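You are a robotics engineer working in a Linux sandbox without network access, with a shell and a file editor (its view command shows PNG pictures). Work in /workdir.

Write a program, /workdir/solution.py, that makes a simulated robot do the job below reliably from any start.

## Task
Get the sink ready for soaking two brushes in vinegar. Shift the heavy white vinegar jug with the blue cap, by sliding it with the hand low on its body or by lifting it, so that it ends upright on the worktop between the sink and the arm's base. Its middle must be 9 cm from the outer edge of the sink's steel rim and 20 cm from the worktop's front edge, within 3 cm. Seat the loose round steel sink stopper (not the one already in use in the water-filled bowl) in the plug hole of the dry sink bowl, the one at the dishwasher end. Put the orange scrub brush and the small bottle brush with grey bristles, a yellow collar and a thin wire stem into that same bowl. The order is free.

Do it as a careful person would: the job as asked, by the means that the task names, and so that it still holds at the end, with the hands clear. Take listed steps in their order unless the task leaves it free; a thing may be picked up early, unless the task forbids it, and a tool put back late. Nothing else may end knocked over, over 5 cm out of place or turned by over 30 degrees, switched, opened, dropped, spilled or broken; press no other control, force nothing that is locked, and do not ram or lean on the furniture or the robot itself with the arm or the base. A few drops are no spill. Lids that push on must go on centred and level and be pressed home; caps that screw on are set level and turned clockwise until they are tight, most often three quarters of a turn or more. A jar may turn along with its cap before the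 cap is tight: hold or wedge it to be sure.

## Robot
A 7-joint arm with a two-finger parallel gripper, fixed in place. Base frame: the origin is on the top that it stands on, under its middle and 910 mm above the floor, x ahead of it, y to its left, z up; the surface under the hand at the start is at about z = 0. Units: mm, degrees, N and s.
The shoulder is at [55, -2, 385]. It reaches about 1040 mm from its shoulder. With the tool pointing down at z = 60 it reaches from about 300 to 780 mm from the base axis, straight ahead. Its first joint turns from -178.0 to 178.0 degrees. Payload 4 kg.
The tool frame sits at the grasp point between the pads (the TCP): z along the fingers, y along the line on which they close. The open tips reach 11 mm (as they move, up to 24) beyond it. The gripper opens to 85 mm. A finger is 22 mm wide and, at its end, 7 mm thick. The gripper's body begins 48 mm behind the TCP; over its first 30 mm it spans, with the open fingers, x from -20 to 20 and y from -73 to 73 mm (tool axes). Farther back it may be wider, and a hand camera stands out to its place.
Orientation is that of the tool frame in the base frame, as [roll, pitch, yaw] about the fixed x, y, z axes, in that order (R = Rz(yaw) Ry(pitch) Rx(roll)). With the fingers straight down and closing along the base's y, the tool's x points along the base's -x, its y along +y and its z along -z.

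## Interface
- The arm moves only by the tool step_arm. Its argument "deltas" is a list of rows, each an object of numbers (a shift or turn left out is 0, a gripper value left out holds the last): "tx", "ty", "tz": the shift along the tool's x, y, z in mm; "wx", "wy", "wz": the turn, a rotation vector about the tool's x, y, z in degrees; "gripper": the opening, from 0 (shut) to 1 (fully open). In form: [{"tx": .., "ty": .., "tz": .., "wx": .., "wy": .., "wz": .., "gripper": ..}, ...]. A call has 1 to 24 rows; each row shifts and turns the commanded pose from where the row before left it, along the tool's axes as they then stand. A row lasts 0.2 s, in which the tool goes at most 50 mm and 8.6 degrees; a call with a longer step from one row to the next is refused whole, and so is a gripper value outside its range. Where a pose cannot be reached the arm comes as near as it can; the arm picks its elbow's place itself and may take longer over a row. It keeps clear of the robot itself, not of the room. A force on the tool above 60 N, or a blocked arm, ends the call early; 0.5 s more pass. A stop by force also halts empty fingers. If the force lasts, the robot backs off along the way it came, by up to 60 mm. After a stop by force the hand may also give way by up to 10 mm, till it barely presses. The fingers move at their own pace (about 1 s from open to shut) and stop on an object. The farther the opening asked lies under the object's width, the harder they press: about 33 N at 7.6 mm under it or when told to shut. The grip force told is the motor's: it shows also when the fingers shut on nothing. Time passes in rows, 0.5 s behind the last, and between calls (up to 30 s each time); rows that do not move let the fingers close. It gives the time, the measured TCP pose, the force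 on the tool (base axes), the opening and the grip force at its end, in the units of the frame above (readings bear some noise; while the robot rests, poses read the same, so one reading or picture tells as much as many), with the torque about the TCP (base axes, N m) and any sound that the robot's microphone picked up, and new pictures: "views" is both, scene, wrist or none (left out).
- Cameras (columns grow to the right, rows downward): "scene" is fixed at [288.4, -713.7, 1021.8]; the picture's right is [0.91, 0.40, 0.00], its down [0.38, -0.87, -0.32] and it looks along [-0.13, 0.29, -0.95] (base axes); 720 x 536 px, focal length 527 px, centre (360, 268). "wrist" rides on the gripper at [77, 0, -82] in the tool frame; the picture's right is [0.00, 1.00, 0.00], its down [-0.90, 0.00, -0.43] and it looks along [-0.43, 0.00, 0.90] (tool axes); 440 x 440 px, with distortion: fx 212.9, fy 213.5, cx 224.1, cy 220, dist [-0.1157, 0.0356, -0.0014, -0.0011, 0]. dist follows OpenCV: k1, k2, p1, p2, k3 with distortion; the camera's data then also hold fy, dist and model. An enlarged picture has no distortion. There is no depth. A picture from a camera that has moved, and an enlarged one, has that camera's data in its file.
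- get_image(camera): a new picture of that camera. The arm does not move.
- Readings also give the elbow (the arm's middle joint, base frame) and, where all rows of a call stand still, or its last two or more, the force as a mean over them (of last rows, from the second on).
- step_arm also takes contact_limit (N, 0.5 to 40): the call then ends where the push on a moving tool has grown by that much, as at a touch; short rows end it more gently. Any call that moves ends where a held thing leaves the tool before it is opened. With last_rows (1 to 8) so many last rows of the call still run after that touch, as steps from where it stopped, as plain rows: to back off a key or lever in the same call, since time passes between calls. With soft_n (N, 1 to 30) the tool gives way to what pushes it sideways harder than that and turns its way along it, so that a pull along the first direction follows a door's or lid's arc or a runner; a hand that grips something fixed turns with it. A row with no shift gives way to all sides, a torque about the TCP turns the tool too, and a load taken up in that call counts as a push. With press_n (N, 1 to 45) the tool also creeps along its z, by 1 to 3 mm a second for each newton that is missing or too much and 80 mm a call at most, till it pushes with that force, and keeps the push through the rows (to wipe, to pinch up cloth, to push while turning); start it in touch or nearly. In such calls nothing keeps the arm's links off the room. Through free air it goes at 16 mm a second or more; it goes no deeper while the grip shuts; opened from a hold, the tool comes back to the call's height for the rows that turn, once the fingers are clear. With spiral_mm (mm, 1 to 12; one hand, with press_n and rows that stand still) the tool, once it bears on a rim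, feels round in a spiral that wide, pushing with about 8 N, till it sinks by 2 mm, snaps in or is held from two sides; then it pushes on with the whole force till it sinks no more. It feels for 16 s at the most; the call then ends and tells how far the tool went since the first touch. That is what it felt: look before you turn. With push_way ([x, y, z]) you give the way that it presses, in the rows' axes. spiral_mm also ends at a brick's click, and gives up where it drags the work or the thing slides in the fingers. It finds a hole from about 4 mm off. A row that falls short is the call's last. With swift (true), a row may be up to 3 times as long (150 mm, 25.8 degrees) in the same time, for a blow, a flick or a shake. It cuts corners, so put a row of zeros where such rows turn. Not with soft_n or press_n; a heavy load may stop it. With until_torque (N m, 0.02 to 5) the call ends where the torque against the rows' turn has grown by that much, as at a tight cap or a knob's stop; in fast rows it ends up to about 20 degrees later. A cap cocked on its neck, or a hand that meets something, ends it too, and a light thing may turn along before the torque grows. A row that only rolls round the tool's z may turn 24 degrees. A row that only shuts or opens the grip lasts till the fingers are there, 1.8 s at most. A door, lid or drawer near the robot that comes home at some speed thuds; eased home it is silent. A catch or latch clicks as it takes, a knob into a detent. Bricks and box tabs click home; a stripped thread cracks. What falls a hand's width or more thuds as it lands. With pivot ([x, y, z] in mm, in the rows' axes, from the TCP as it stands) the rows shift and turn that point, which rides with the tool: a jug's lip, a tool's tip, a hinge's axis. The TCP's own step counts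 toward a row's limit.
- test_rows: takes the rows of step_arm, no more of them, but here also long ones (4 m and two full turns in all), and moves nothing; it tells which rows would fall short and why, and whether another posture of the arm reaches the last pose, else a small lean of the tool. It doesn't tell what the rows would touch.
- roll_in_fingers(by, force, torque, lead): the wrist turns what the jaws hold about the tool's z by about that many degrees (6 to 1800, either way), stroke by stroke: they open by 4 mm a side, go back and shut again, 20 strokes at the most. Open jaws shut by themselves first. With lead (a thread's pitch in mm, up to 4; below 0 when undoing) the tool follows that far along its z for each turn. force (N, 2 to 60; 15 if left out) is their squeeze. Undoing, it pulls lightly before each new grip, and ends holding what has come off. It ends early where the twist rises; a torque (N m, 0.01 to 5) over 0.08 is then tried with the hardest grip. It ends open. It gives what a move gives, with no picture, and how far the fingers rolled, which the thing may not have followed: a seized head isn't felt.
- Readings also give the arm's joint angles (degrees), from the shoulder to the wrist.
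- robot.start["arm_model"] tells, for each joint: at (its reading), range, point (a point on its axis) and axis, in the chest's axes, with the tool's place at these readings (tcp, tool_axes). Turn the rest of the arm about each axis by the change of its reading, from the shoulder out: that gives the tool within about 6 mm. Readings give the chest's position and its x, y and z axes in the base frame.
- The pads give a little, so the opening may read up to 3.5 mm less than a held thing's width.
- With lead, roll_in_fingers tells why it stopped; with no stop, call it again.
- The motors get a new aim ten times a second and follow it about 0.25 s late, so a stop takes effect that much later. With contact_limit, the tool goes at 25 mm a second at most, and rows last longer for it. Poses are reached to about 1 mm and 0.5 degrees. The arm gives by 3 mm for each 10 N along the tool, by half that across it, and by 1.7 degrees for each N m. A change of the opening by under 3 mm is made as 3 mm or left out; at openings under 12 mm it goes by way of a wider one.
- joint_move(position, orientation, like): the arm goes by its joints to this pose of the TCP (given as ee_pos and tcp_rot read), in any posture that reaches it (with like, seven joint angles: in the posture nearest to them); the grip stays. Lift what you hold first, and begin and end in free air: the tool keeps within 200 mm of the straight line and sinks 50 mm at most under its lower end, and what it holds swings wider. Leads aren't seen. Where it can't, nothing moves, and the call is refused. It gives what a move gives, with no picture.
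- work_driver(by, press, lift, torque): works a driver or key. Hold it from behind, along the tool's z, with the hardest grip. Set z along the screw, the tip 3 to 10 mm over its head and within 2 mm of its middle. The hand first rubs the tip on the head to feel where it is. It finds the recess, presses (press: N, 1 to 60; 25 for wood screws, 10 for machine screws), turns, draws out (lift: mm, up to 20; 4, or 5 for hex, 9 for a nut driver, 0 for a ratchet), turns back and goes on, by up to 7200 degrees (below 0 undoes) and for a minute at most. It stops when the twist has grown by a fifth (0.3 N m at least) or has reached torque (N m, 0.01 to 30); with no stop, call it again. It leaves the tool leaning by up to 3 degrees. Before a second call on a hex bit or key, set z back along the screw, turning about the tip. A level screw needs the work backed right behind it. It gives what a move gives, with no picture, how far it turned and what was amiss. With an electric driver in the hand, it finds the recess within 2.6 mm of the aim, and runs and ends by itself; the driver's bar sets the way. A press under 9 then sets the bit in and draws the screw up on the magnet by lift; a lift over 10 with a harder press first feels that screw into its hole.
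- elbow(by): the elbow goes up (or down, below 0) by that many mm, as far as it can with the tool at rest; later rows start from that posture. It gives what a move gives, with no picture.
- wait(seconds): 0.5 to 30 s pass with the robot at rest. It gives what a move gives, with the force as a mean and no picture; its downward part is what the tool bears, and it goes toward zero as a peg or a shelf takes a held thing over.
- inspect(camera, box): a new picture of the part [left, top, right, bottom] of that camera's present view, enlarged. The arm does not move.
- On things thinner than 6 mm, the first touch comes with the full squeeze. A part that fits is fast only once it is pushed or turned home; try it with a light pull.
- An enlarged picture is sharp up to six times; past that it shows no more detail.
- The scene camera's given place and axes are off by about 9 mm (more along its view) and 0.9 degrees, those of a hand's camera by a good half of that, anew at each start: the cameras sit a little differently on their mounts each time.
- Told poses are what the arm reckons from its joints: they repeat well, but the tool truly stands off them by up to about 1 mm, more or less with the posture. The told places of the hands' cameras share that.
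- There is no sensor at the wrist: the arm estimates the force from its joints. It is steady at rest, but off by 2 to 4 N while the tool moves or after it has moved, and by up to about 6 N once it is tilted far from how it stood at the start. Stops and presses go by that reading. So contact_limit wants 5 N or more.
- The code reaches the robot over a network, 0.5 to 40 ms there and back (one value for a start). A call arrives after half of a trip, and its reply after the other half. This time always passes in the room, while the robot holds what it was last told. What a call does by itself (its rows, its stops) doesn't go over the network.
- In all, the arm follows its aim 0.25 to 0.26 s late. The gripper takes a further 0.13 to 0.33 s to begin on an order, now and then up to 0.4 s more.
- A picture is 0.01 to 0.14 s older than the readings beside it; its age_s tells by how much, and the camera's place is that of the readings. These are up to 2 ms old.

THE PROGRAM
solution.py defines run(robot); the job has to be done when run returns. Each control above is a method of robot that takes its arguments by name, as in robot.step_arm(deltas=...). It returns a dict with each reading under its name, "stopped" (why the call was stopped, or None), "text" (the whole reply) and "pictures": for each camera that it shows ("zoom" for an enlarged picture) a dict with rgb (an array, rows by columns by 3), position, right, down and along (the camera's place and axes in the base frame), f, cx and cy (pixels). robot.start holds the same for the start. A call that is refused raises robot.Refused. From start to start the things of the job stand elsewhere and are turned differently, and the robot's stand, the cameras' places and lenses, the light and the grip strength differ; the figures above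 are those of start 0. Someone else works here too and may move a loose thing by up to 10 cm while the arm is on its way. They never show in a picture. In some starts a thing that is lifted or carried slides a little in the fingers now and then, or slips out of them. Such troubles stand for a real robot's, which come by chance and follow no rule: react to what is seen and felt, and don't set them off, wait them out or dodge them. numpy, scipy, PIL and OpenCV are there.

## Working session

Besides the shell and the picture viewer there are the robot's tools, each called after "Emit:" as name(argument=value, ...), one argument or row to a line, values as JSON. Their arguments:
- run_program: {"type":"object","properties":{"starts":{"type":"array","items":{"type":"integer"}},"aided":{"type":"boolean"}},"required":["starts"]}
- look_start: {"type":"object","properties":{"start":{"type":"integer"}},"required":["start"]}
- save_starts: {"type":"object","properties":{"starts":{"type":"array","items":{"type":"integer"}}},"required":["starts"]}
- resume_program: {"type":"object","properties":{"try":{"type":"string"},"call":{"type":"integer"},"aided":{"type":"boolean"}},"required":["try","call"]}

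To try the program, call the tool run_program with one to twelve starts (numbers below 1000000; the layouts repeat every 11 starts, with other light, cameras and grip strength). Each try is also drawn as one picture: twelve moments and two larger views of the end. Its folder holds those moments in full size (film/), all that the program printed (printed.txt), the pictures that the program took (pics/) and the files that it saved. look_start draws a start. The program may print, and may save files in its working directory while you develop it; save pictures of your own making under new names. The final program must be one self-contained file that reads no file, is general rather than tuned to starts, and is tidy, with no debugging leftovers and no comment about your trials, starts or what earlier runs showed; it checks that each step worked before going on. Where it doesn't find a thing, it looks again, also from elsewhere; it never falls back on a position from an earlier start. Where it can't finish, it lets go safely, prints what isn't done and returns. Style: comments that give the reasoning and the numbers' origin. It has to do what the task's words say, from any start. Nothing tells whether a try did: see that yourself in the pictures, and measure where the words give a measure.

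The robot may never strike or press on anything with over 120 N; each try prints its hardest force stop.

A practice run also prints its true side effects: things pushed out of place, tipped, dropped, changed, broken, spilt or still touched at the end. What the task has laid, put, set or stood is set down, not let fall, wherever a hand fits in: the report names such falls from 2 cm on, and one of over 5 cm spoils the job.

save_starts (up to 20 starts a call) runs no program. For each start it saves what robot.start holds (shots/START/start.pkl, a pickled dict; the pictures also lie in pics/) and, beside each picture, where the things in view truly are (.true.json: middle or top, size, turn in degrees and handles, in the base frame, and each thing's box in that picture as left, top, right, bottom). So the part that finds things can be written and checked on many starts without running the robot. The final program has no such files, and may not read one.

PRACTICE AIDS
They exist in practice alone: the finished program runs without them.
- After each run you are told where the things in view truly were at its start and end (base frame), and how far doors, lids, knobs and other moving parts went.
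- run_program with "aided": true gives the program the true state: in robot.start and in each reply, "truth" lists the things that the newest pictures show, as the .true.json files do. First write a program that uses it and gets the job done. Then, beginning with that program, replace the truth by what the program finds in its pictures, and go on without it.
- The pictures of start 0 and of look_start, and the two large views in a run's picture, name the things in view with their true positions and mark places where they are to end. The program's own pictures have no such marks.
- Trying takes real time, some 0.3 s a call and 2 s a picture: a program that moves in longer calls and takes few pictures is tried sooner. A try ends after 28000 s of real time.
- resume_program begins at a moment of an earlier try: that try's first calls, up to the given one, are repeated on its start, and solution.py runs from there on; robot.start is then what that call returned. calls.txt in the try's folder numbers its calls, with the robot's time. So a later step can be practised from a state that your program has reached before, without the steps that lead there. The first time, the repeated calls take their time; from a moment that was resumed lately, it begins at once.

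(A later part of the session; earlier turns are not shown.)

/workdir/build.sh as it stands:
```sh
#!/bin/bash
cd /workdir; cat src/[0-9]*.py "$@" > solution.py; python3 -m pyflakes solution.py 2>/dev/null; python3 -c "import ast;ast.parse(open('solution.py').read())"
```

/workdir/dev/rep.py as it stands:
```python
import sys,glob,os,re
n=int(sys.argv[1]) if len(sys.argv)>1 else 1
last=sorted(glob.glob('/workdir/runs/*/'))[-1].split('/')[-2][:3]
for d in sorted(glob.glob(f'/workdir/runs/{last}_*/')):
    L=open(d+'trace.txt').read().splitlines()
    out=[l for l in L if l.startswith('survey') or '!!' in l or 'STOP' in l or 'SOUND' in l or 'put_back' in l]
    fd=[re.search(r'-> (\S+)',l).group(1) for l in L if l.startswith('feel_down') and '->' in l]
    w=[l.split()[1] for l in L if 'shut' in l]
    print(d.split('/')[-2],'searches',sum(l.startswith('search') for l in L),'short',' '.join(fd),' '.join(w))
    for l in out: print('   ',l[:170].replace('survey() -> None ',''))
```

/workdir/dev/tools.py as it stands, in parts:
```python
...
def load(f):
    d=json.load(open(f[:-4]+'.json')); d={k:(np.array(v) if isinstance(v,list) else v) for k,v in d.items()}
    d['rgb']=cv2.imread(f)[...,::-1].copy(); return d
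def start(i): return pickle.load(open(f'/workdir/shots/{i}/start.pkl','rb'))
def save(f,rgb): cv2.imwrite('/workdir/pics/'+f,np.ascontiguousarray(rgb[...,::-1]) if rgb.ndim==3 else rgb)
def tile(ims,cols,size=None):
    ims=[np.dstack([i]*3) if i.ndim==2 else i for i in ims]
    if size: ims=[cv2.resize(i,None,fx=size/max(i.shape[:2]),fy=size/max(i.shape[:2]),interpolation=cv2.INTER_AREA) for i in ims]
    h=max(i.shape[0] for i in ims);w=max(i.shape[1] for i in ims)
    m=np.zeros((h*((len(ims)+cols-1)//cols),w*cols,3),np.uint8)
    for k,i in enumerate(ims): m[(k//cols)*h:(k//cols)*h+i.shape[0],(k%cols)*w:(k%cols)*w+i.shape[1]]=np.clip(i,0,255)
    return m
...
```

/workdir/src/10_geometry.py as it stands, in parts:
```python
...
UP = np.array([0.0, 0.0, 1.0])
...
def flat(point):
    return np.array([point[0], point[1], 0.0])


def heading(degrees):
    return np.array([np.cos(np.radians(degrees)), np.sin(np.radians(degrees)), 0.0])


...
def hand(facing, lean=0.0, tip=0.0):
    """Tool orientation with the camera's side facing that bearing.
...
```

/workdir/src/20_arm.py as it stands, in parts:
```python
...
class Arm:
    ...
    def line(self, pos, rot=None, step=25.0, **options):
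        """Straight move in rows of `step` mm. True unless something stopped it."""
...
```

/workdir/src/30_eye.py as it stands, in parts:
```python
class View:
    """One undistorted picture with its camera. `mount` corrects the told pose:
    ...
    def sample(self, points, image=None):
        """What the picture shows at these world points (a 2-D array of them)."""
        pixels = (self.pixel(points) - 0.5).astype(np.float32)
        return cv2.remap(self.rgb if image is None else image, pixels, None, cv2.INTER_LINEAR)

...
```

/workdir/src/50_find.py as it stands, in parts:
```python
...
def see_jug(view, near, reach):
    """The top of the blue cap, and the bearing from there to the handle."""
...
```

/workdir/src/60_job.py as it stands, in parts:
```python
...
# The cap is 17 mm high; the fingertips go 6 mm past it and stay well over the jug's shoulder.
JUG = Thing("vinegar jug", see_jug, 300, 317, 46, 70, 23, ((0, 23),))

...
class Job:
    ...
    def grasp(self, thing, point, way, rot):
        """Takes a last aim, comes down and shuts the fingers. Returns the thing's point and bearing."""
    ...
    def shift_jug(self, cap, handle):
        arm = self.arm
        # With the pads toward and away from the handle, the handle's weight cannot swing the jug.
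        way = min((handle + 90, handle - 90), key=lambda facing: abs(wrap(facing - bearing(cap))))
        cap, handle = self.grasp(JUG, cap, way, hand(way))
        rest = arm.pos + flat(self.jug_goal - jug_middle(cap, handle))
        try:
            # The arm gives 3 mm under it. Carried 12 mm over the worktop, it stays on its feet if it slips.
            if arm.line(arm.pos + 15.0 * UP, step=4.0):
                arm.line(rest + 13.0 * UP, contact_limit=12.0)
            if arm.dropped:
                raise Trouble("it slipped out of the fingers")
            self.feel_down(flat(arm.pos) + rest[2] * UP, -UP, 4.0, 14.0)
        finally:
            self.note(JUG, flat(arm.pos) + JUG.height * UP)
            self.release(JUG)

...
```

Emit:
run_program(
  starts=[6,7,8,9,10,11],
)

```text
start 6: the program ran to its end; ended at 261 s after 126 calls; force stops 0; side effects: none; picture: runs/018_start6/film.png
truly, at the start (base frame, mm): cleaning vinegar jug middle [148.0, -310.0, 157.0], turned -44.0 degrees; sink-side worktop top [293.0, -364.0, 0.0], turned 135.0 degrees; sink stopper middle [187.0, -531.0, 14.0], turned 81.0 degrees; right plug hole top [416.0, -650.0, -176.0], turned 135.0 degrees; bottle brush middle [45.0, -542.0, 15.0], turned 126.0 degrees; right sink bowl top [411.0, -672.0, -159.0], turned 135.0 degrees; scrub brush middle [25.0, -584.0, 27.0], turned 135.0 degrees; rinse aid cap middle [-36.0, -573.0, 121.0], turned 135.0 degrees; spray bottle trigger middle [-278.0, -236.0, 225.0], turned to -0.0 degrees (shut 0.0, open 20.0); rinse aid bottle middle [-36.0, -573.0, 72.0], turned 135.0 degrees; vinegar jug cap middle [135.0, -292.0, 309.0], turned -44.0 degrees; spray bottle middle [-304.0, -262.0, 135.0], turned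 -135.0 degrees; dish brush middle [11.0, -680.0, 123.0], turned -45.0 degrees; golf ball middle [8.0, -617.0, 39.0], turned 135.0 degrees; sink caddy middle [-5.0, -610.0, 48.0], turned 135.0 degrees; caddy drip tray middle [-4.0, -608.0, 2.0], turned 135.0 degrees
truly, at the end (base frame, mm): cleaning vinegar jug middle [289.0, -380.0, 157.0], turned -43.0 degrees; sink stopper middle [416.0, -650.0, -162.0], turned 82.0 degrees; right plug hole top [416.0, -650.0, -176.0], turned 135.0 degrees; bottle brush middle [454.0, -588.0, -146.0], turned 128.0 degrees; right sink bowl top [411.0, -672.0, -159.0], turned 135.0 degrees; scrub brush middle [484.0, -564.0, -150.0], turned -46.0 degrees; vinegar jug cap middle [276.0, -362.0, 309.0], turned -43.0 degrees; big plastic cup middle [280.0, -175.0, 142.0], turned 180.0 degrees; big plastic cup middle [280.0, -175.0, 122.0], turned 112.0 degrees; big plastic cup middle [280.0, -175.0, 103.0], turned 135.0 degrees
truly, parts that move: spray bottle trigger turns from 0 (shut) to 20 (open) degrees: -0 at the start, -0 to -0 on the way, -0 at the end; pull-down spray head slides from 0 (shut) to 60 (open) mm: -0 at the start, -0 to -0 on the way, -0 at the end; soap dispenser pump slides from 0 (shut) to 14 (open) mm: -0 at the start, -0 to -0 on the way, -0 at the end; tap heat collar turns from 0 (shut) to 60 (open) degrees: 0 at the start, 0 to 0 on the way, 0 at the end; tap lever turns from 0 (shut) to 40 (open) degrees: 0 at the start, 0 to 0 on the way, 0 at the end; right sink cupboard door turns from 0 (shut) to 100 (open) degrees: 0 at the start, 0 to 0 on the way, 0 at the end
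All is in place.

start 7: the program ran to its end; ended at 320 s after 159 calls; force stops 0; side effects: none; picture: runs/018_start7/film.png
truly, at the start (base frame, mm): cleaning vinegar jug middle [131.0, -311.0, 157.0], turned 138.0 degrees; sink-side worktop top [293.0, -364.0, 0.0], turned 135.0 degrees; sink stopper middle [139.0, -603.0, 14.0], turned 135.0 degrees; right plug hole top [416.0, -650.0, -176.0], turned 135.0 degrees; bottle brush middle [45.0, -542.0, 15.0], turned 126.0 degrees; right sink bowl top [411.0, -672.0, -159.0], turned 135.0 degrees; scrub brush middle [25.0, -584.0, 27.0], turned 135.0 degrees; spray bottle trigger middle [-278.0, -236.0, 225.0], turned to -0.0 degrees (shut 0.0, open 20.0); spray bottle middle [-304.0, -262.0, 135.0], turned -135.0 degrees; vinegar jug cap middle [144.0, -328.0, 309.0], turned 138.0 degrees; rinse aid cap middle [-36.0, -573.0, 121.0], turned 135.0 degrees; rinse aid bottle middle [-36.0, -573.0, 72.0], turned 135.0 degrees; used tumbler middle [-212.0, -71.0, 46.0], turned 135.0 degrees; crumpled plastic wrap middle [101.0, -476.0, 19.0]; golf ball middle [8.0, -617.0, 39.0], turned 135.0 degrees; sink caddy middle [-5.0, -610.0, 48.0], turned 135.0 degrees
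truly, at the end (base frame, mm): cleaning vinegar jug middle [279.0, -361.0, 157.0], turned 140.0 degrees; sink stopper middle [416.0, -652.0, -162.0], turned 155.0 degrees; right plug hole top [416.0, -650.0, -176.0], turned 135.0 degrees; bottle brush middle [427.0, -644.0, -149.0], turned 142.0 degrees; right sink bowl top [411.0, -672.0, -159.0], turned 135.0 degrees; scrub brush middle [485.0, -564.0, -150.0], turned -45.0 degrees; vinegar jug cap middle [293.0, -378.0, 309.0], turned 140.0 degrees; big plastic cup middle [280.0, -175.0, 142.0], turned 180.0 degrees; big plastic cup middle [280.0, -175.0, 122.0], turned 112.0 degrees; big plastic cup middle [280.0, -175.0, 103.0], turned 135.0 degrees
truly, parts that move: spray bottle trigger turns from 0 (shut) to 20 (open) degrees: -0 at the start, -0 to -0 on the way, -0 at the end; pull-down spray head slides from 0 (shut) to 60 (open) mm: -0 at the start, -0 to -0 on the way, -0 at the end; tap spout turns from 0 (shut) to -75 (open) degrees: 0 at the start, 0 to 0 on the way, 0 at the end; soap dispenser pump slides from 0 (shut) to 14 (open) mm: -0 at the start, -0 to -0 on the way, -0 at the end; tap heat collar turns from 0 (shut) to 60 (open) degrees: 0 at the start, 0 to 0 on the way, 0 at the end
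All is in place.

start 8: the program ran to its end; ended at 263 s after 127 calls; force stops 0; side effects: none; picture: runs/018_start8/film.png
truly, at the start (base frame, mm): cleaning vinegar jug middle [154.0, -299.0, 157.0], turned 133.0 degrees; sink-side worktop top [293.0, -364.0, 0.0], turned 135.0 degrees; sink stopper middle [139.0, -603.0, 14.0], turned 135.0 degrees; right plug hole top [416.0, -650.0, -176.0], turned 135.0 degrees; bottle brush middle [45.0, -542.0, 15.0], turned 126.0 degrees; right sink bowl top [411.0, -672.0, -159.0], turned 135.0 degrees; scrub brush middle [25.0, -584.0, 27.0], turned 135.0 degrees; vinegar jug cap middle [165.0, -318.0, 309.0], turned 133.0 degrees; rinse aid cap middle [-36.0, -573.0, 121.0], turned 135.0 degrees; dish brush middle [11.0, -680.0, 123.0], turned -45.0 degrees; rinse aid bottle middle [-36.0, -573.0, 72.0], turned 135.0 degrees; crumpled plastic wrap middle [101.0, -476.0, 19.0]; golf ball middle [8.0, -617.0, 39.0], turned 135.0 degrees; sink caddy middle [-5.0, -610.0, 48.0], turned 135.0 degrees; straw brush middle [33.0, -721.0, 89.0], turned -47.0 degrees; spout brush middle [69.0, -731.0, 106.0], turned -47.0 degrees
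truly, at the end (base frame, mm): cleaning vinegar jug middle [284.0, -366.0, 157.0], turned 134.0 degrees; sink stopper middle [417.0, -652.0, -162.0], turned 157.0 degrees; right plug hole top [416.0, -650.0, -176.0], turned 135.0 degrees; bottle brush middle [446.0, -622.0, -147.0], turned 136.0 degrees; right sink bowl top [411.0, -672.0, -159.0], turned 135.0 degrees; scrub brush middle [533.0, -616.0, -149.0], turned -48.0 degrees; vinegar jug cap middle [296.0, -384.0, 309.0], turned 134.0 degrees; big plastic cup middle [280.0, -175.0, 142.0], turned 180.0 degrees; big plastic cup middle [280.0, -175.0, 122.0], turned 112.0 degrees; big plastic cup middle [280.0, -175.0, 103.0], turned 135.0 degrees
truly, parts that move: pull-down spray head slides from 0 (shut) to 60 (open) mm: -0 at the start, -0 to -0 on the way, -0 at the end; soap dispenser pump slides from 0 (shut) to 14 (open) mm: -0 at the start, -0 to -0 on the way, -0 at the end; tap heat collar turns from 0 (shut) to 60 (open) degrees: 0 at the start, 0 to 0 on the way, 0 at the end; tap lever turns from 0 (shut) to 40 (open) degrees: 0 at the start, 0 to 0 on the way, 0 at the end; tap spout turns from 0 (shut) to -75 (open) degrees: 0 at the start, 0 to 0 on the way, 0 at the end
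All is in place.

start 9: the program ran to its end; ended at 256 s after 126 calls; force stops 0; side effects: none; picture: runs/018_start9/film.png
truly, at the start (base frame, mm): cleaning vinegar jug middle [150.0, -321.0, 157.0], turned -129.0 degrees; sink-side worktop top [293.0, -364.0, 0.0], turned 135.0 degrees; sink stopper middle [194.0, -534.0, 14.0], turned 28.0 degrees; right plug hole top [416.0, -650.0, -176.0], turned 135.0 degrees; bottle brush middle [45.0, -542.0, 15.0], turned 126.0 degrees; right sink bowl top [411.0, -672.0, -159.0], turned 135.0 degrees; scrub brush middle [25.0, -584.0, 27.0], turned 135.0 degrees; vinegar jug cap middle [166.0, -307.0, 309.0], turned -129.0 degrees; rinse aid cap middle [-36.0, -573.0, 121.0], turned 135.0 degrees; dish brush middle [11.0, -680.0, 123.0], turned -45.0 degrees; crumpled plastic wrap middle [101.0, -476.0, 19.0]; big plastic cup middle [280.0, -175.0, 142.0], turned 180.0 degrees; big plastic cup middle [280.0, -175.0, 122.0], turned 112.0 degrees; rinse aid bottle middle [-36.0, -573.0, 72.0], turned 135.0 degrees; big plastic cup middle [280.0, -175.0, 103.0], turned 135.0 degrees; spout brush middle [69.0, -731.0, 106.0], turned -47.0 degrees
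truly, at the end (base frame, mm): cleaning vinegar jug middle [280.0, -368.0, 157.0], turned -129.0 degrees; sink stopper middle [416.0, -650.0, -162.0], turned 11.0 degrees; right plug hole top [416.0, -650.0, -176.0], turned 135.0 degrees; bottle brush middle [445.0, -651.0, -149.0], turned 124.0 degrees; right sink bowl top [411.0, -672.0, -159.0], turned 135.0 degrees; scrub brush middle [486.0, -566.0, -150.0], turned -47.0 degrees; vinegar jug cap middle [297.0, -354.0, 309.0], turned -129.0 degrees; big plastic cup middle [280.0, -175.0, 142.0], turned 180.0 degrees; big plastic cup middle [280.0, -175.0, 122.0], turned 112.0 degrees; big plastic cup middle [280.0, -175.0, 103.0], turned 135.0 degrees
truly, parts that move: pull-down spray head slides from 0 (shut) to 60 (open) mm: -0 at the start, -0 to -0 on the way, -0 at the end; soap dispenser pump slides from 0 (shut) to 14 (open) mm: -0 at the start, -0 to -0 on the way, -0 at the end; tap heat collar turns from 0 (shut) to 60 (open) degrees: 0 at the start, 0 to 0 on the way, 0 at the end; tap lever turns from 0 (shut) to 40 (open) degrees: 0 at the start, 0 to 0 on the way, 0 at the end; tap spout turns from 0 (shut) to -75 (open) degrees: 0 at the start, 0 to 0 on the way, 0 at the end
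All is in place.

start 10: the program ran to its end; ended at 247 s after 124 calls; force stops 0; side effects: none; picture: runs/018_start10/film.png
truly, at the start (base frame, mm): cleaning vinegar jug middle [151.0, -314.0, 157.0], turned -146.0 degrees; sink-side worktop top [293.0, -364.0, 0.0], turned 135.0 degrees; sink stopper middle [139.0, -603.0, 14.0], turned 135.0 degrees; right plug hole top [416.0, -650.0, -176.0], turned 135.0 degrees; bottle brush middle [45.0, -542.0, 15.0], turned 126.0 degrees; right sink bowl top [411.0, -672.0, -159.0], turned 135.0 degrees; scrub brush middle [25.0, -584.0, 27.0], turned 135.0 degrees; vinegar jug cap middle [171.0, -305.0, 309.0], turned -146.0 degrees; rinse aid cap middle [-36.0, -573.0, 121.0], turned 135.0 degrees; dish brush middle [11.0, -680.0, 123.0], turned -45.0 degrees; crumpled plastic wrap middle [101.0, -476.0, 19.0]; rinse aid bottle middle [-36.0, -573.0, 72.0], turned 135.0 degrees; golf ball middle [8.0, -617.0, 39.0], turned 135.0 degrees; straw brush middle [33.0, -721.0, 89.0], turned -47.0 degrees; spout brush middle [69.0, -731.0, 106.0], turned -47.0 degrees; sink caddy middle [-5.0, -610.0, 48.0], turned 135.0 degrees
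truly, at the end (base frame, mm): cleaning vinegar jug middle [273.0, -374.0, 157.0], turned -146.0 degrees; sink stopper middle [417.0, -651.0, -162.0], turned 155.0 degrees; right plug hole top [416.0, -650.0, -176.0], turned 135.0 degrees; bottle brush middle [454.0, -585.0, -146.0], turned 130.0 degrees; right sink bowl top [411.0, -672.0, -159.0], turned 135.0 degrees; scrub brush middle [488.0, -569.0, -150.0], turned -47.0 degrees; vinegar jug cap middle [293.0, -365.0, 309.0], turned -146.0 degrees; big plastic cup middle [280.0, -175.0, 142.0], turned 180.0 degrees; big plastic cup middle [280.0, -175.0, 122.0], turned 112.0 degrees; big plastic cup middle [280.0, -175.0, 103.0], turned 135.0 degrees
truly, parts that move: pull-down spray head slides from 0 (shut) to 60 (open) mm: -0 at the start, -0 to -0 on the way, -0 at the end; soap dispenser pump slides from 0 (shut) to 14 (open) mm: -0 at the start, -0 to -0 on the way, -0 at the end; tap heat collar turns from 0 (shut) to 60 (open) degrees: 0 at the start, 0 to 0 on the way, 0 at the end
All is in place.

start 11: the program ran to its end; ended at 264 s after 126 calls; force stops 0; side effects: none; picture: runs/018_start11/film.png
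truly, at the start (base frame, mm): cleaning vinegar jug middle [137.0, -312.0, 157.0], turned -123.0 degrees; sink-side worktop top [293.0, -364.0, 0.0], turned 135.0 degrees; sink stopper middle [139.0, -603.0, 14.0], turned 135.0 degrees; right plug hole top [416.0, -650.0, -176.0], turned 135.0 degrees; bottle brush middle [45.0, -542.0, 15.0], turned 126.0 degrees; right sink bowl top [411.0, -672.0, -159.0], turned 135.0 degrees; scrub brush middle [25.0, -584.0, 27.0], turned 135.0 degrees; vinegar jug cap middle [152.0, -296.0, 309.0], turned -123.0 degrees; rinse aid cap middle [-36.0, -573.0, 121.0], turned 135.0 degrees; dish brush middle [11.0, -680.0, 123.0], turned -45.0 degrees; rinse aid bottle middle [-36.0, -573.0, 72.0], turned 135.0 degrees; crumpled plastic wrap middle [101.0, -476.0, 19.0]; golf ball middle [8.0, -617.0, 39.0], turned 135.0 degrees; straw brush middle [33.0, -721.0, 89.0], turned -47.0 degrees; sink caddy middle [-5.0, -610.0, 48.0], turned 135.0 degrees; spout brush middle [69.0, -731.0, 106.0], turned -47.0 degrees
truly, at the end (base frame, mm): cleaning vinegar jug middle [282.0, -373.0, 157.0], turned -122.0 degrees; sink stopper middle [416.0, -651.0, -162.0], turned 155.0 degrees; right plug hole top [416.0, -650.0, -176.0], turned 135.0 degrees; bottle brush middle [414.0, -556.0, -146.0], turned 45.0 degrees; right sink bowl top [411.0, -672.0, -159.0], turned 135.0 degrees; scrub brush middle [531.0, -615.0, -149.0], turned -46.0 degrees; vinegar jug cap middle [297.0, -356.0, 309.0], turned -122.0 degrees; big plastic cup middle [280.0, -175.0, 142.0], turned 180.0 degrees; big plastic cup middle [280.0, -175.0, 122.0], turned 112.0 degrees; big plastic cup middle [280.0, -175.0, 103.0], turned 135.0 degrees
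truly, parts that move: pull-down spray head slides from 0 (shut) to 60 (open) mm: -0 at the start, -0 to -0 on the way, -0 at the end; soap dispenser pump slides from 0 (shut) to 14 (open) mm: -0 at the start, -0 to -0 on the way, -0 at the end; tap heat collar turns from 0 (shut) to 60 (open) degrees: 0 at the start, 0 to 0 on the way, 0 at the end; tap lever turns from 0 (shut) to 40 (open) degrees: 0 at the start, 0 to 0 on the way, 0 at the end; spray bottle trigger turns from 0 (shut) to 20 (open) degrees: -0 at the start, -0 to -0 on the way, -0 at the end
All is in place.
```

```bash
cd /workdir; python3 dev/rep.py; cat runs/018_start7/trace.txt | cut -c1-200
```

```text
018_start10 searches 8 short 0.4 0.6 8.4 1.9 1.6 -1.9 0.6 0.1 w16.4 w22.8 w6.8 w46.0
    goal [460.9 -63.6   0. ] hole [ 752.6 -165.3 -159. ] mount [1.  0.1 0.  4.5 5.2 7.3] cpu17
018_start11 searches 8 short 0.4 0.8 0.4 2.5 0.3 -1.3 -0.3 -0.1 w16.4 w22.8 w6.4 w46.0
    goal [461.8 -53.6   0. ] hole [ 753.2 -166.4 -159. ] mount [-0.3 -0.3  0.3 -2.8  0.2  7. ] cpu17
018_start6 searches 8 short -0.2 0.1 0.1 0.6 -0.3 2.2 0.5 0.0 w16.5 w24.9 w6.7 w45.5
    goal [460.9 -61.8   0. ] hole [ 753.7 -165.3 -159. ] mount [-0.2 -0.3  0.5  1.2  1.2 -1.8] cpu16
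018_start7 searches 9 short 0.6 1.0 -7.0 -0.1 0.6 -1.6 0.7 0.1 -0.4 -0.2 w16.3 w25.5 w6.9 w45.3 w45.5
    goal [462.8 -60.3   0. ] hole [ 754.7 -167.4 -159. ] mount [ 0.2 -1.  -0.  -3.4  5.1 -4.3] cpu17
018_start8 searches 8 short -0.3 0.9 1.1 2.1 -0.2 -3.2 0.2 0.6 w16.4 w22.8 w6.6 w45.1
    goal [461.4 -59.7   0. ] hole [ 753.4 -164.7 -159. ] mount [ 0.1 -0.1  0.2  3.9  0.9 -0.6] cpu17
018_start9 searches 8 short -0.3 0.1 3.1 1.4 -0.3 -1.5 0.2 0.1 w16.4 w22.8 w6.8 w45.6
    goal [461. -53.   0.] hole [ 753.4 -165.6 -159. ] mount [ 0.2 -0.3  0.1  1.6  3.3  8. ] cpu18
find_sink() -> Room [ 747.8 -182.3 -159. ] -45.0  cpu4
search(vinegar jug) -> ([ 334.1 -141.4  317. ], 132.0)  cpu0
survey() -> None goal [462.8 -60.3   0. ] hole [ 754.7 -167.4 -159. ] mount [ 0.2 -1.  -0.  -3.4  5.1 -4.3] cpu17
search(sink stopper) -> ([ 525.2 -330.4   14. ], 0.0)  cpu0
plan(sink stopper) -> (hand(-77,18,-0), [ 746.7 -165.6 -136.8], hand(-58,18,-0))  cpu0
take_aim(sink stopper) -> ([ 524.2 -330.7   14. ], 0.0)  cpu3
feel_down([ 517.3 -326.3   39.2]) -> 0.6 F[ 0.1  0.5 -0.4] w28.3 el[ 314. -188.  610.] cpu0
  shut w16.3 at [ 517.5 -326.8   40.5]
feel_down([ 746.7 -165.6 -136.8]) -> 1.0 F[-0.4 -0.1 -0.5] w16.3 el[444. -84. 385.] cpu0
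search(scrub brush) -> ([ 477.7 -400.9   10. ], 134.2)  cpu0
plan(scrub brush) -> (hand(134,10,6), [ 691.4  -57.4 -130.3], hand(-45,10,-0))  cpu0
take_aim(scrub brush) -> ([ 478.6 -395.4   30. ], 134.1)  cpu1
feel_down([ 481.9 -393.5   48.6]) -> -7.0 F[0.4 1.4 1.4] w36.3 el[ 348. -202.  540.] cpu0
  shut w25.5 at [ 480.6 -392.9   42.7]
feel_down([ 691.4  -57.4 -130.3]) -> -0.1 F[-1.8  0.6  1.3] w22.1 el[454. -32. 428.] cpu0
search(scrub brush) -> ([ 699.7  -57.4 -149. ], -46.6)  cpu1
search(bottle brush) -> ([ 404.5 -353.3   12. ], -53.2)  cpu0
plan(bottle brush) -> (hand(-53,14,-6), [ 760.9  -97.4 -131.5], hand(-45,14,-0))  cpu0
take_aim(bottle brush) -> ([ 405.4 -353.2   12. ], -54.7)  cpu2
feel_down([ 411.8 -352.6   27.4]) -> 0.6 F[-0.2  0.5 -0.5] w17.2 el[ 254. -236.  619.] cpu0
  shut w6.9 at [ 412.  -352.8   28. ]
feel_down([ 760.9  -97.4 -131.5]) -> -1.6 F[-0.6  0.4  1.4] w6.9 el[452. -52. 373.] cpu0
search(bottle brush) -> ([ 749.1 -156.6 -147. ], -37.7)  cpu0
search(vinegar jug) -> ([ 333.6 -133.3  317. ], 128.0)  cpu0
take_aim(vinegar jug) -> ([ 332.4 -131.3  317. ], 24.0)  cpu0
feel_down([ 332.4 -131.3  314.2]) -> 0.7 F[-0.9  0.6  1.5] w70.8 el[106.  -0. 799.] cpu0
  shut w45.3 at [ 332.6 -132.   315.3]
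feel_down([458.6 -71.6 315.3]) -> 0.1 F[-0.3 -3.   2.3] w44.9 el[190.  -8. 776.] cpu0
search(vinegar jug) -> ([457.9 -73.9 317. ], 132.0)  cpu0
take_aim(vinegar jug) -> ([456.4 -72.2 317. ], 128.0)  cpu0
feel_down([456.4 -72.2 314.2]) -> -0.4 F[-0.5 -0.5  1.5] w69.7 el[190.  -6. 776.] cpu0
  shut w45.5 at [457.5 -72.1 314.3]
feel_down([474.7 -60.9 314.3]) -> -0.2 F[-1.1  0.1 -0.5] w45.5 el[203.  -2. 771.] cpu0
search(vinegar jug) -> ([473.9 -63.1 317. ], 132.0)  cpu0
```

View /workdir/runs/018_start7/film.png

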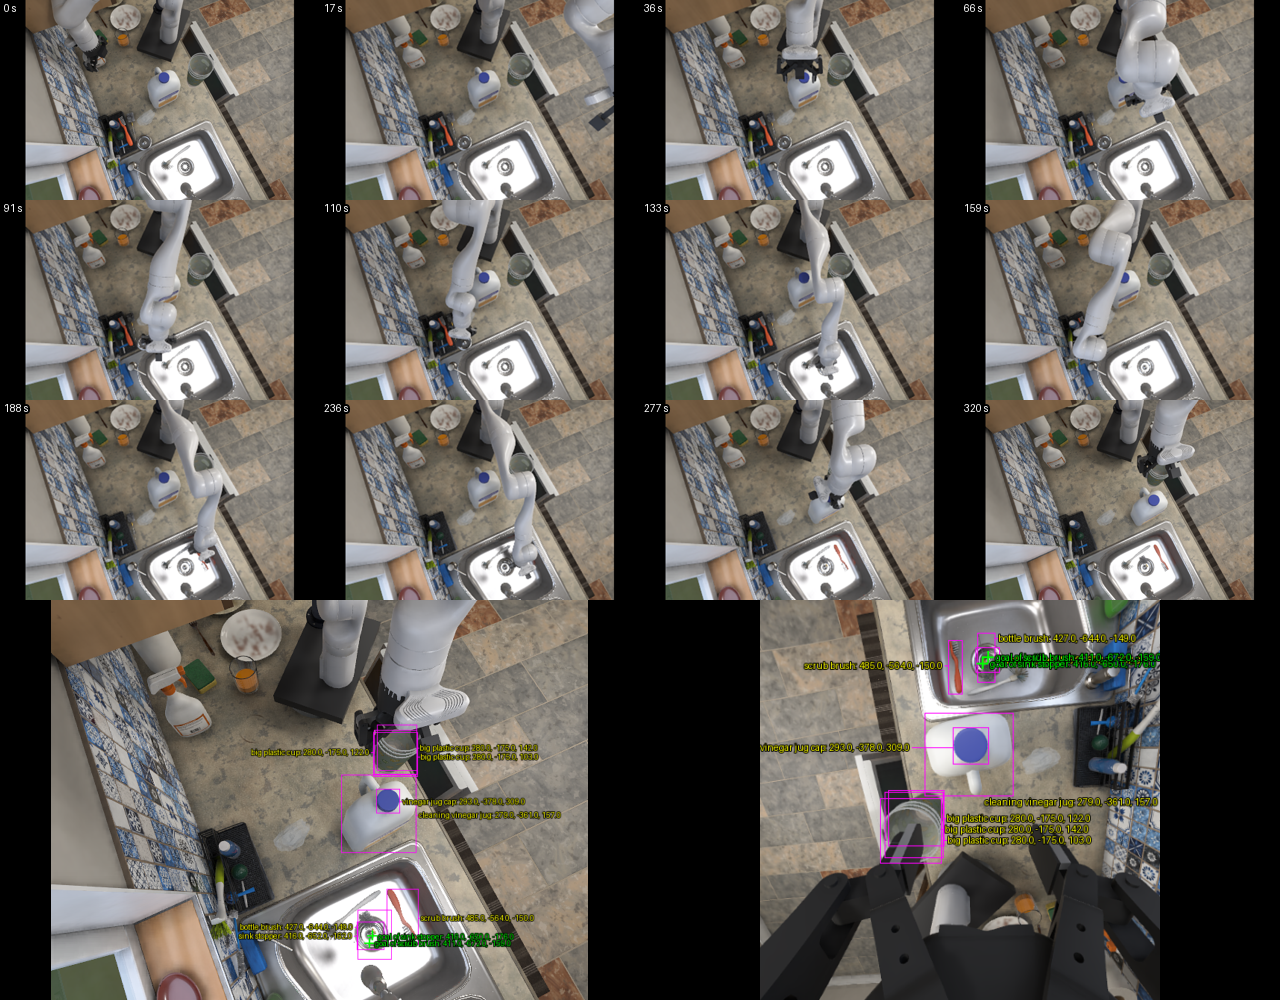

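```bash
cd /workdir; ls runs/018_start7/pics | grep png | tail -8; cat mont.py; cat dev/tools.py
```

```text
133_zoom.png
135_zoom.png
153_zoom.png
158_zoom.png
162_zoom.png
176_zoom.png
180_zoom.png
193_zoom.png
import sys
from PIL import Image
out=sys.argv[1]; cols=int(sys.argv[2]); S=int(sys.argv[3]); fs=sys.argv[4:]
ims=[Image.open(f).convert('RGB') for f in fs]
for i in ims: i.thumbnail((S,S),Image.LANCZOS)
w=max(i.width for i in ims); h=max(i.height for i in ims)
rows=(len(ims)+cols-1)//cols
m=Image.new('RGB',(w*cols,h*rows))
for k,i in enumerate(ims): m.paste(i,((k%cols)*w,(k//cols)*h))
m.save(out)
import sys,json,glob,pickle,time,numpy as np,cv2
np.set_printoptions(suppress=True,precision=1,linewidth=160)
for _f in sorted(glob.glob('/workdir/src/[0-9]*.py')): exec(compile(open(_f).read(),_f,'exec'))
def K(u,v,z=0): return np.array([(u+v)*.70711,(v-u)*.70711,z])
def UV(p): return np.array([(p[0]-p[1])*.70711,(p[0]+p[1])*.70711,p[2]])
def load(f):
    d=json.load(open(f[:-4]+'.json')); d={k:(np.array(v) if isinstance(v,list) else v) for k,v in d.items()}
    d['rgb']=cv2.imread(f)[...,::-1].copy(); return d
def start(i): return pickle.load(open(f'/workdir/shots/{i}/start.pkl','rb'))
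def save(f,rgb): cv2.imwrite('/workdir/pics/'+f,np.ascontiguousarray(rgb[...,::-1]) if rgb.ndim==3 else rgb)
def tile(ims,cols,size=None):
    ims=[np.dstack([i]*3) if i.ndim==2 else i for i in ims]
    if size: ims=[cv2.resize(i,None,fx=size/max(i.shape[:2]),fy=size/max(i.shape[:2]),interpolation=cv2.INTER_AREA) for i in ims]
    h=max(i.shape[0] for i in ims);w=max(i.shape[1] for i in ims)
    m=np.zeros((h*((len(ims)+cols-1)//cols),w*cols,3),np.uint8)
    for k,i in enumerate(ims): m[(k//cols)*h:(k//cols)*h+i.shape[0],(k%cols)*w:(k%cols)*w+i.shape[1]]=np.clip(i,0,255)
    return m
def zooms(d): return [load(f) for f in sorted(glob.glob(d+'/pics/*zoom.png'))]
```

```bash
cd /workdir; python3 mont.py pics/m.png 4 400 runs/018_start7/pics/{158,162,176,180}_zoom.png $(for s in 6 8 9 10; do ls runs/018_start$s/pics/*zoom.png | tail -2 | head -1; done)
```

```text
(no output)
```

View /workdir/pics/m.png

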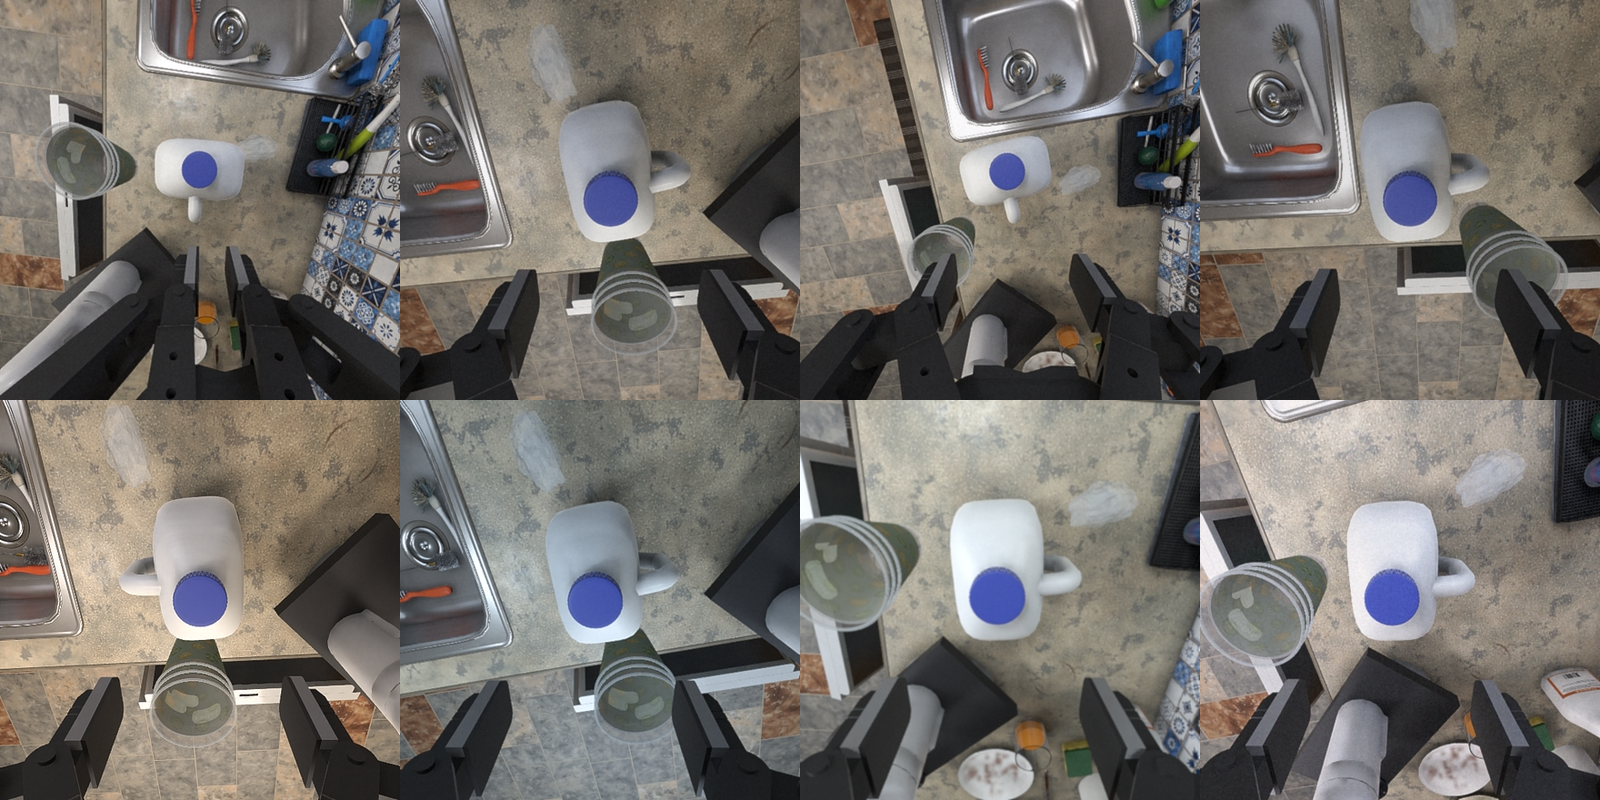

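```bash
cd /workdir; cat > dev/t20.py <<'EOF'
from tools import *
ims=[]
for i in range(11):
    s=start(i); v=View(s['pictures']['scene'])
    f=glob.glob(f'/workdir/shots/{i}/pics/*scene*.true.json')[0]
    T=json.load(open(f))
    T=T if isinstance(T,list) else T.get('things',T)
    if i==0: print(T[0])
    cap=[t for t in T if t['name']=='vinegar jug cap'][0]
    jug=[t for t in T if t['name']=='cleaning vinegar jug'][0]
    if i==0: print(cap,jug)
EOF
cd dev; python3 t20.py
```

```text
{'name': 'cleaning vinegar jug', 'centre': [137.0, -312.0, 157.0], 'size': [139.0, 152.0, 314.0], 'yaw': -123.0, 'tilt': 0, 'foot_top_z': [0.0, 314.0], 'handles': [[107.0, -359.0, 220.0]], 'box': [343, 149, 429, 275]}
{'name': 'vinegar jug cap', 'centre': [152.0, -296.0, 309.0], 'size': [46.0, 45.0, 17.0], 'yaw': -123.0, 'tilt': 0, 'foot_top_z': [300.0, 317.0], 'box': [375, 150, 405, 179]} {'name': 'cleaning vinegar jug', 'centre': [137.0, -312.0, 157.0], 'size': [139.0, 152.0, 314.0], 'yaw': -123.0, 'tilt': 0, 'foot_top_z': [0.0, 314.0], 'handles': [[107.0, -359.0, 220.0]], 'box': [343, 149, 429, 275]}
```

```bash
cd /workdir; cat > dev/t20.py <<'EOF'
from tools import *
ims=[]
for i in range(11):
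    s=start(i); v=View(s['pictures']['scene'])
    f=glob.glob(f'/workdir/shots/{i}/pics/*scene*.true.json')[0]
    T=json.load(open(f))
    T=T if isinstance(T,list) else T.get('things',T)
    cap=[t for t in T if t['name']=='vinegar jug cap'][0]
    c=np.array(cap['centre']); c[2]=317; h=heading(cap['yaw'])
    found=see_jug(v,c,60.)
    if found: c=found[0]
    print(i,cap['yaw'],found)
    r=np.arange(-100,120,.7); z=np.arange(340,60,-.7)
    g=flat(c)+r[None,:,None]*h+z[:,None,None]*UP
    im=v.sample(g).copy()
    for zz in range(100,340,50): cv2.line(im,(0,int((340-zz)/.7)),(400,int((340-zz)/.7)),(255,0,0),1)
    for rr in range(-100,120,50): cv2.line(im,(int((rr+100)/.7),0),(int((rr+100)/.7),500),(255,0,0),1)
    ims.append(im)
save('m.png',tile(ims[:5]+ims[8:11],4))
EOF
cd dev; python3 t20.py
```

```text
0 -123.0 (array([ 166.2, -324.4,  317. ]), -124.0)
1 136.0 (array([ 192.2, -273.4,  317. ]), 128.0)
2 136.0 (array([ 165. , -283.9,  317. ]), 128.0)
3 31.0 (array([ 146.2, -330.5,  317. ]), 28.0)
4 130.0 (array([ 133.8, -323.2,  317. ]), 124.0)
5 24.0 (array([ 130.3, -339. ,  317. ]), -20.0)
6 -44.0 (array([ 136.4, -288.2,  317. ]), -52.0)
7 138.0 (array([ 139.6, -320.7,  317. ]), 128.0)
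8 133.0 (array([ 169.5, -335.3,  317. ]), 124.0)
9 -129.0 (array([ 157.6, -307.3,  317. ]), -128.0)
10 -146.0 (array([ 184.7, -307.4,  317. ]), -152.0)
```

View /workdir/pics/m.png

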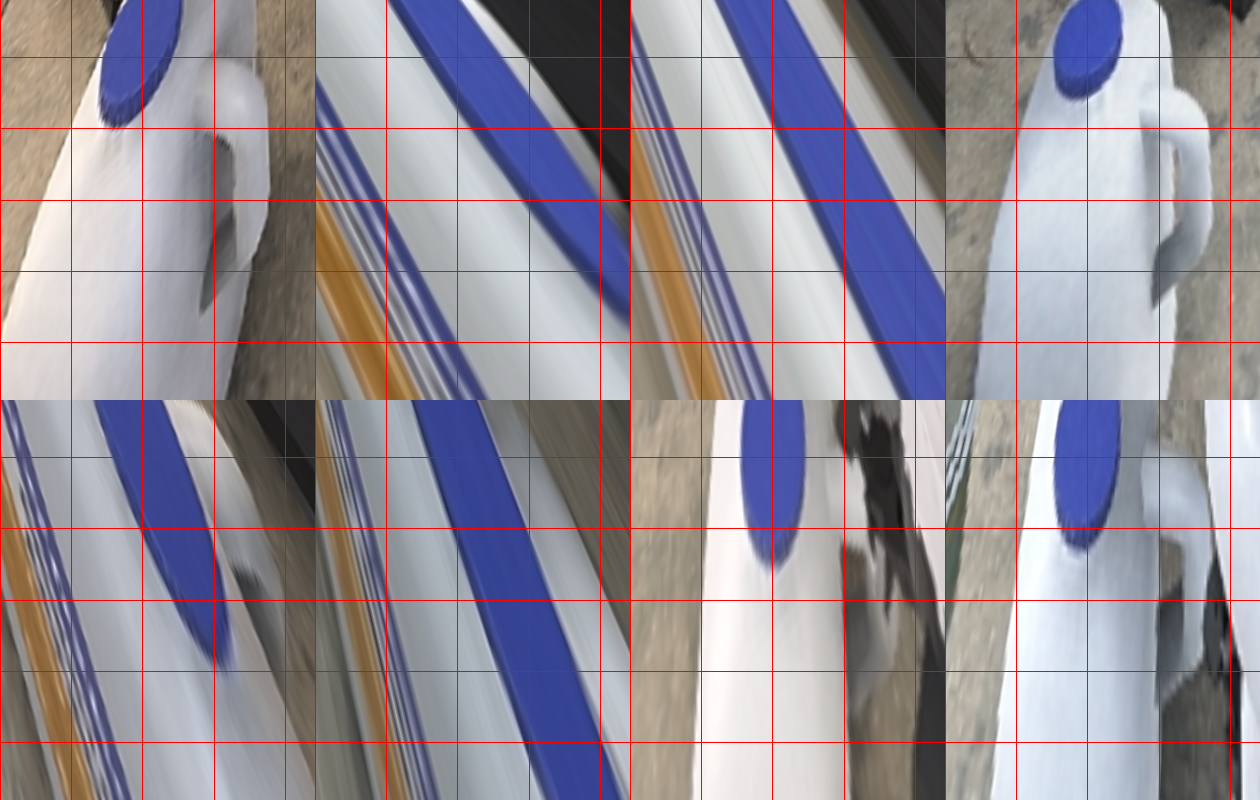

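```bash
cd /workdir; for d in runs/01[678]_*; do echo $d $(grep -h 'search(vinegar\|take_aim(vinegar' $d/trace.txt | sed -E 's/^(s|t).*\], (-?[0-9.]+)\).*/\1\2/' | cut -c1-10| tr '\n' ' '); done; ls runs/018_start6
```

```text
runs/016_start1 s128.0 s128.0 t128.0 s128.0
runs/016_start3 s24.0 s28.0 t28.0 s28.0
runs/017_start0 s-124.0 s-124.0 t-124.0 s-124.0
runs/017_start2 s128.0 s128.0 t128.0 s132.0
runs/017_start4 s124.0 s124.0 t120.0 s124.0
runs/017_start5 s20.0 s20.0 t20.0 s20.0
runs/017_start6 s-44.0 s-48.0 t68.0 s-36.0 take_aim(v s-36.0 take_aim(v s-36.0 take_aim(v s-36.0 take_aim(v s-36.0 take_aim(v s-36.0
runs/017_start7 s132.0 s132.0 take_aim(v s132.0 take_aim(v s132.0 take_aim(v s132.0 take_aim(v s132.0 take_aim(v s132.0 take_aim(v s132.0
runs/018_start10 s-148.0 s-148.0 t-144.0 s-148.0
runs/018_start11 s-124.0 s-124.0 t-124.0 s-124.0
runs/018_start6 s-44.0 s-48.0 t-44.0 s-44.0
runs/018_start7 s132.0 s128.0 t24.0 s132.0 t128.0 s132.0
runs/018_start8 s124.0 s124.0 t124.0 s124.0
runs/018_start9 s-132.0 s-132.0 t-128.0 s-132.0
calls.txt
film
film.png
pics
printed.txt
solution.py
trace.txt
```

```bash
cd /workdir; python3 - <<'EOF'
p='src/60_job.py'; s=open(p).read()
s=s.replace("        cap, handle = self.grasp(JUG, cap, way, hand(way))\n","        cap, _ = self.grasp(JUG, cap, way, hand(way))  # the handle was seen better from straight above\n")
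s=s.replace('see_jug, 300, 317,','see_jug, 200, 317,')
open(p,'w').write(s)
EOF
./build.sh dev/dbg.py
```

```text
(no output)
```

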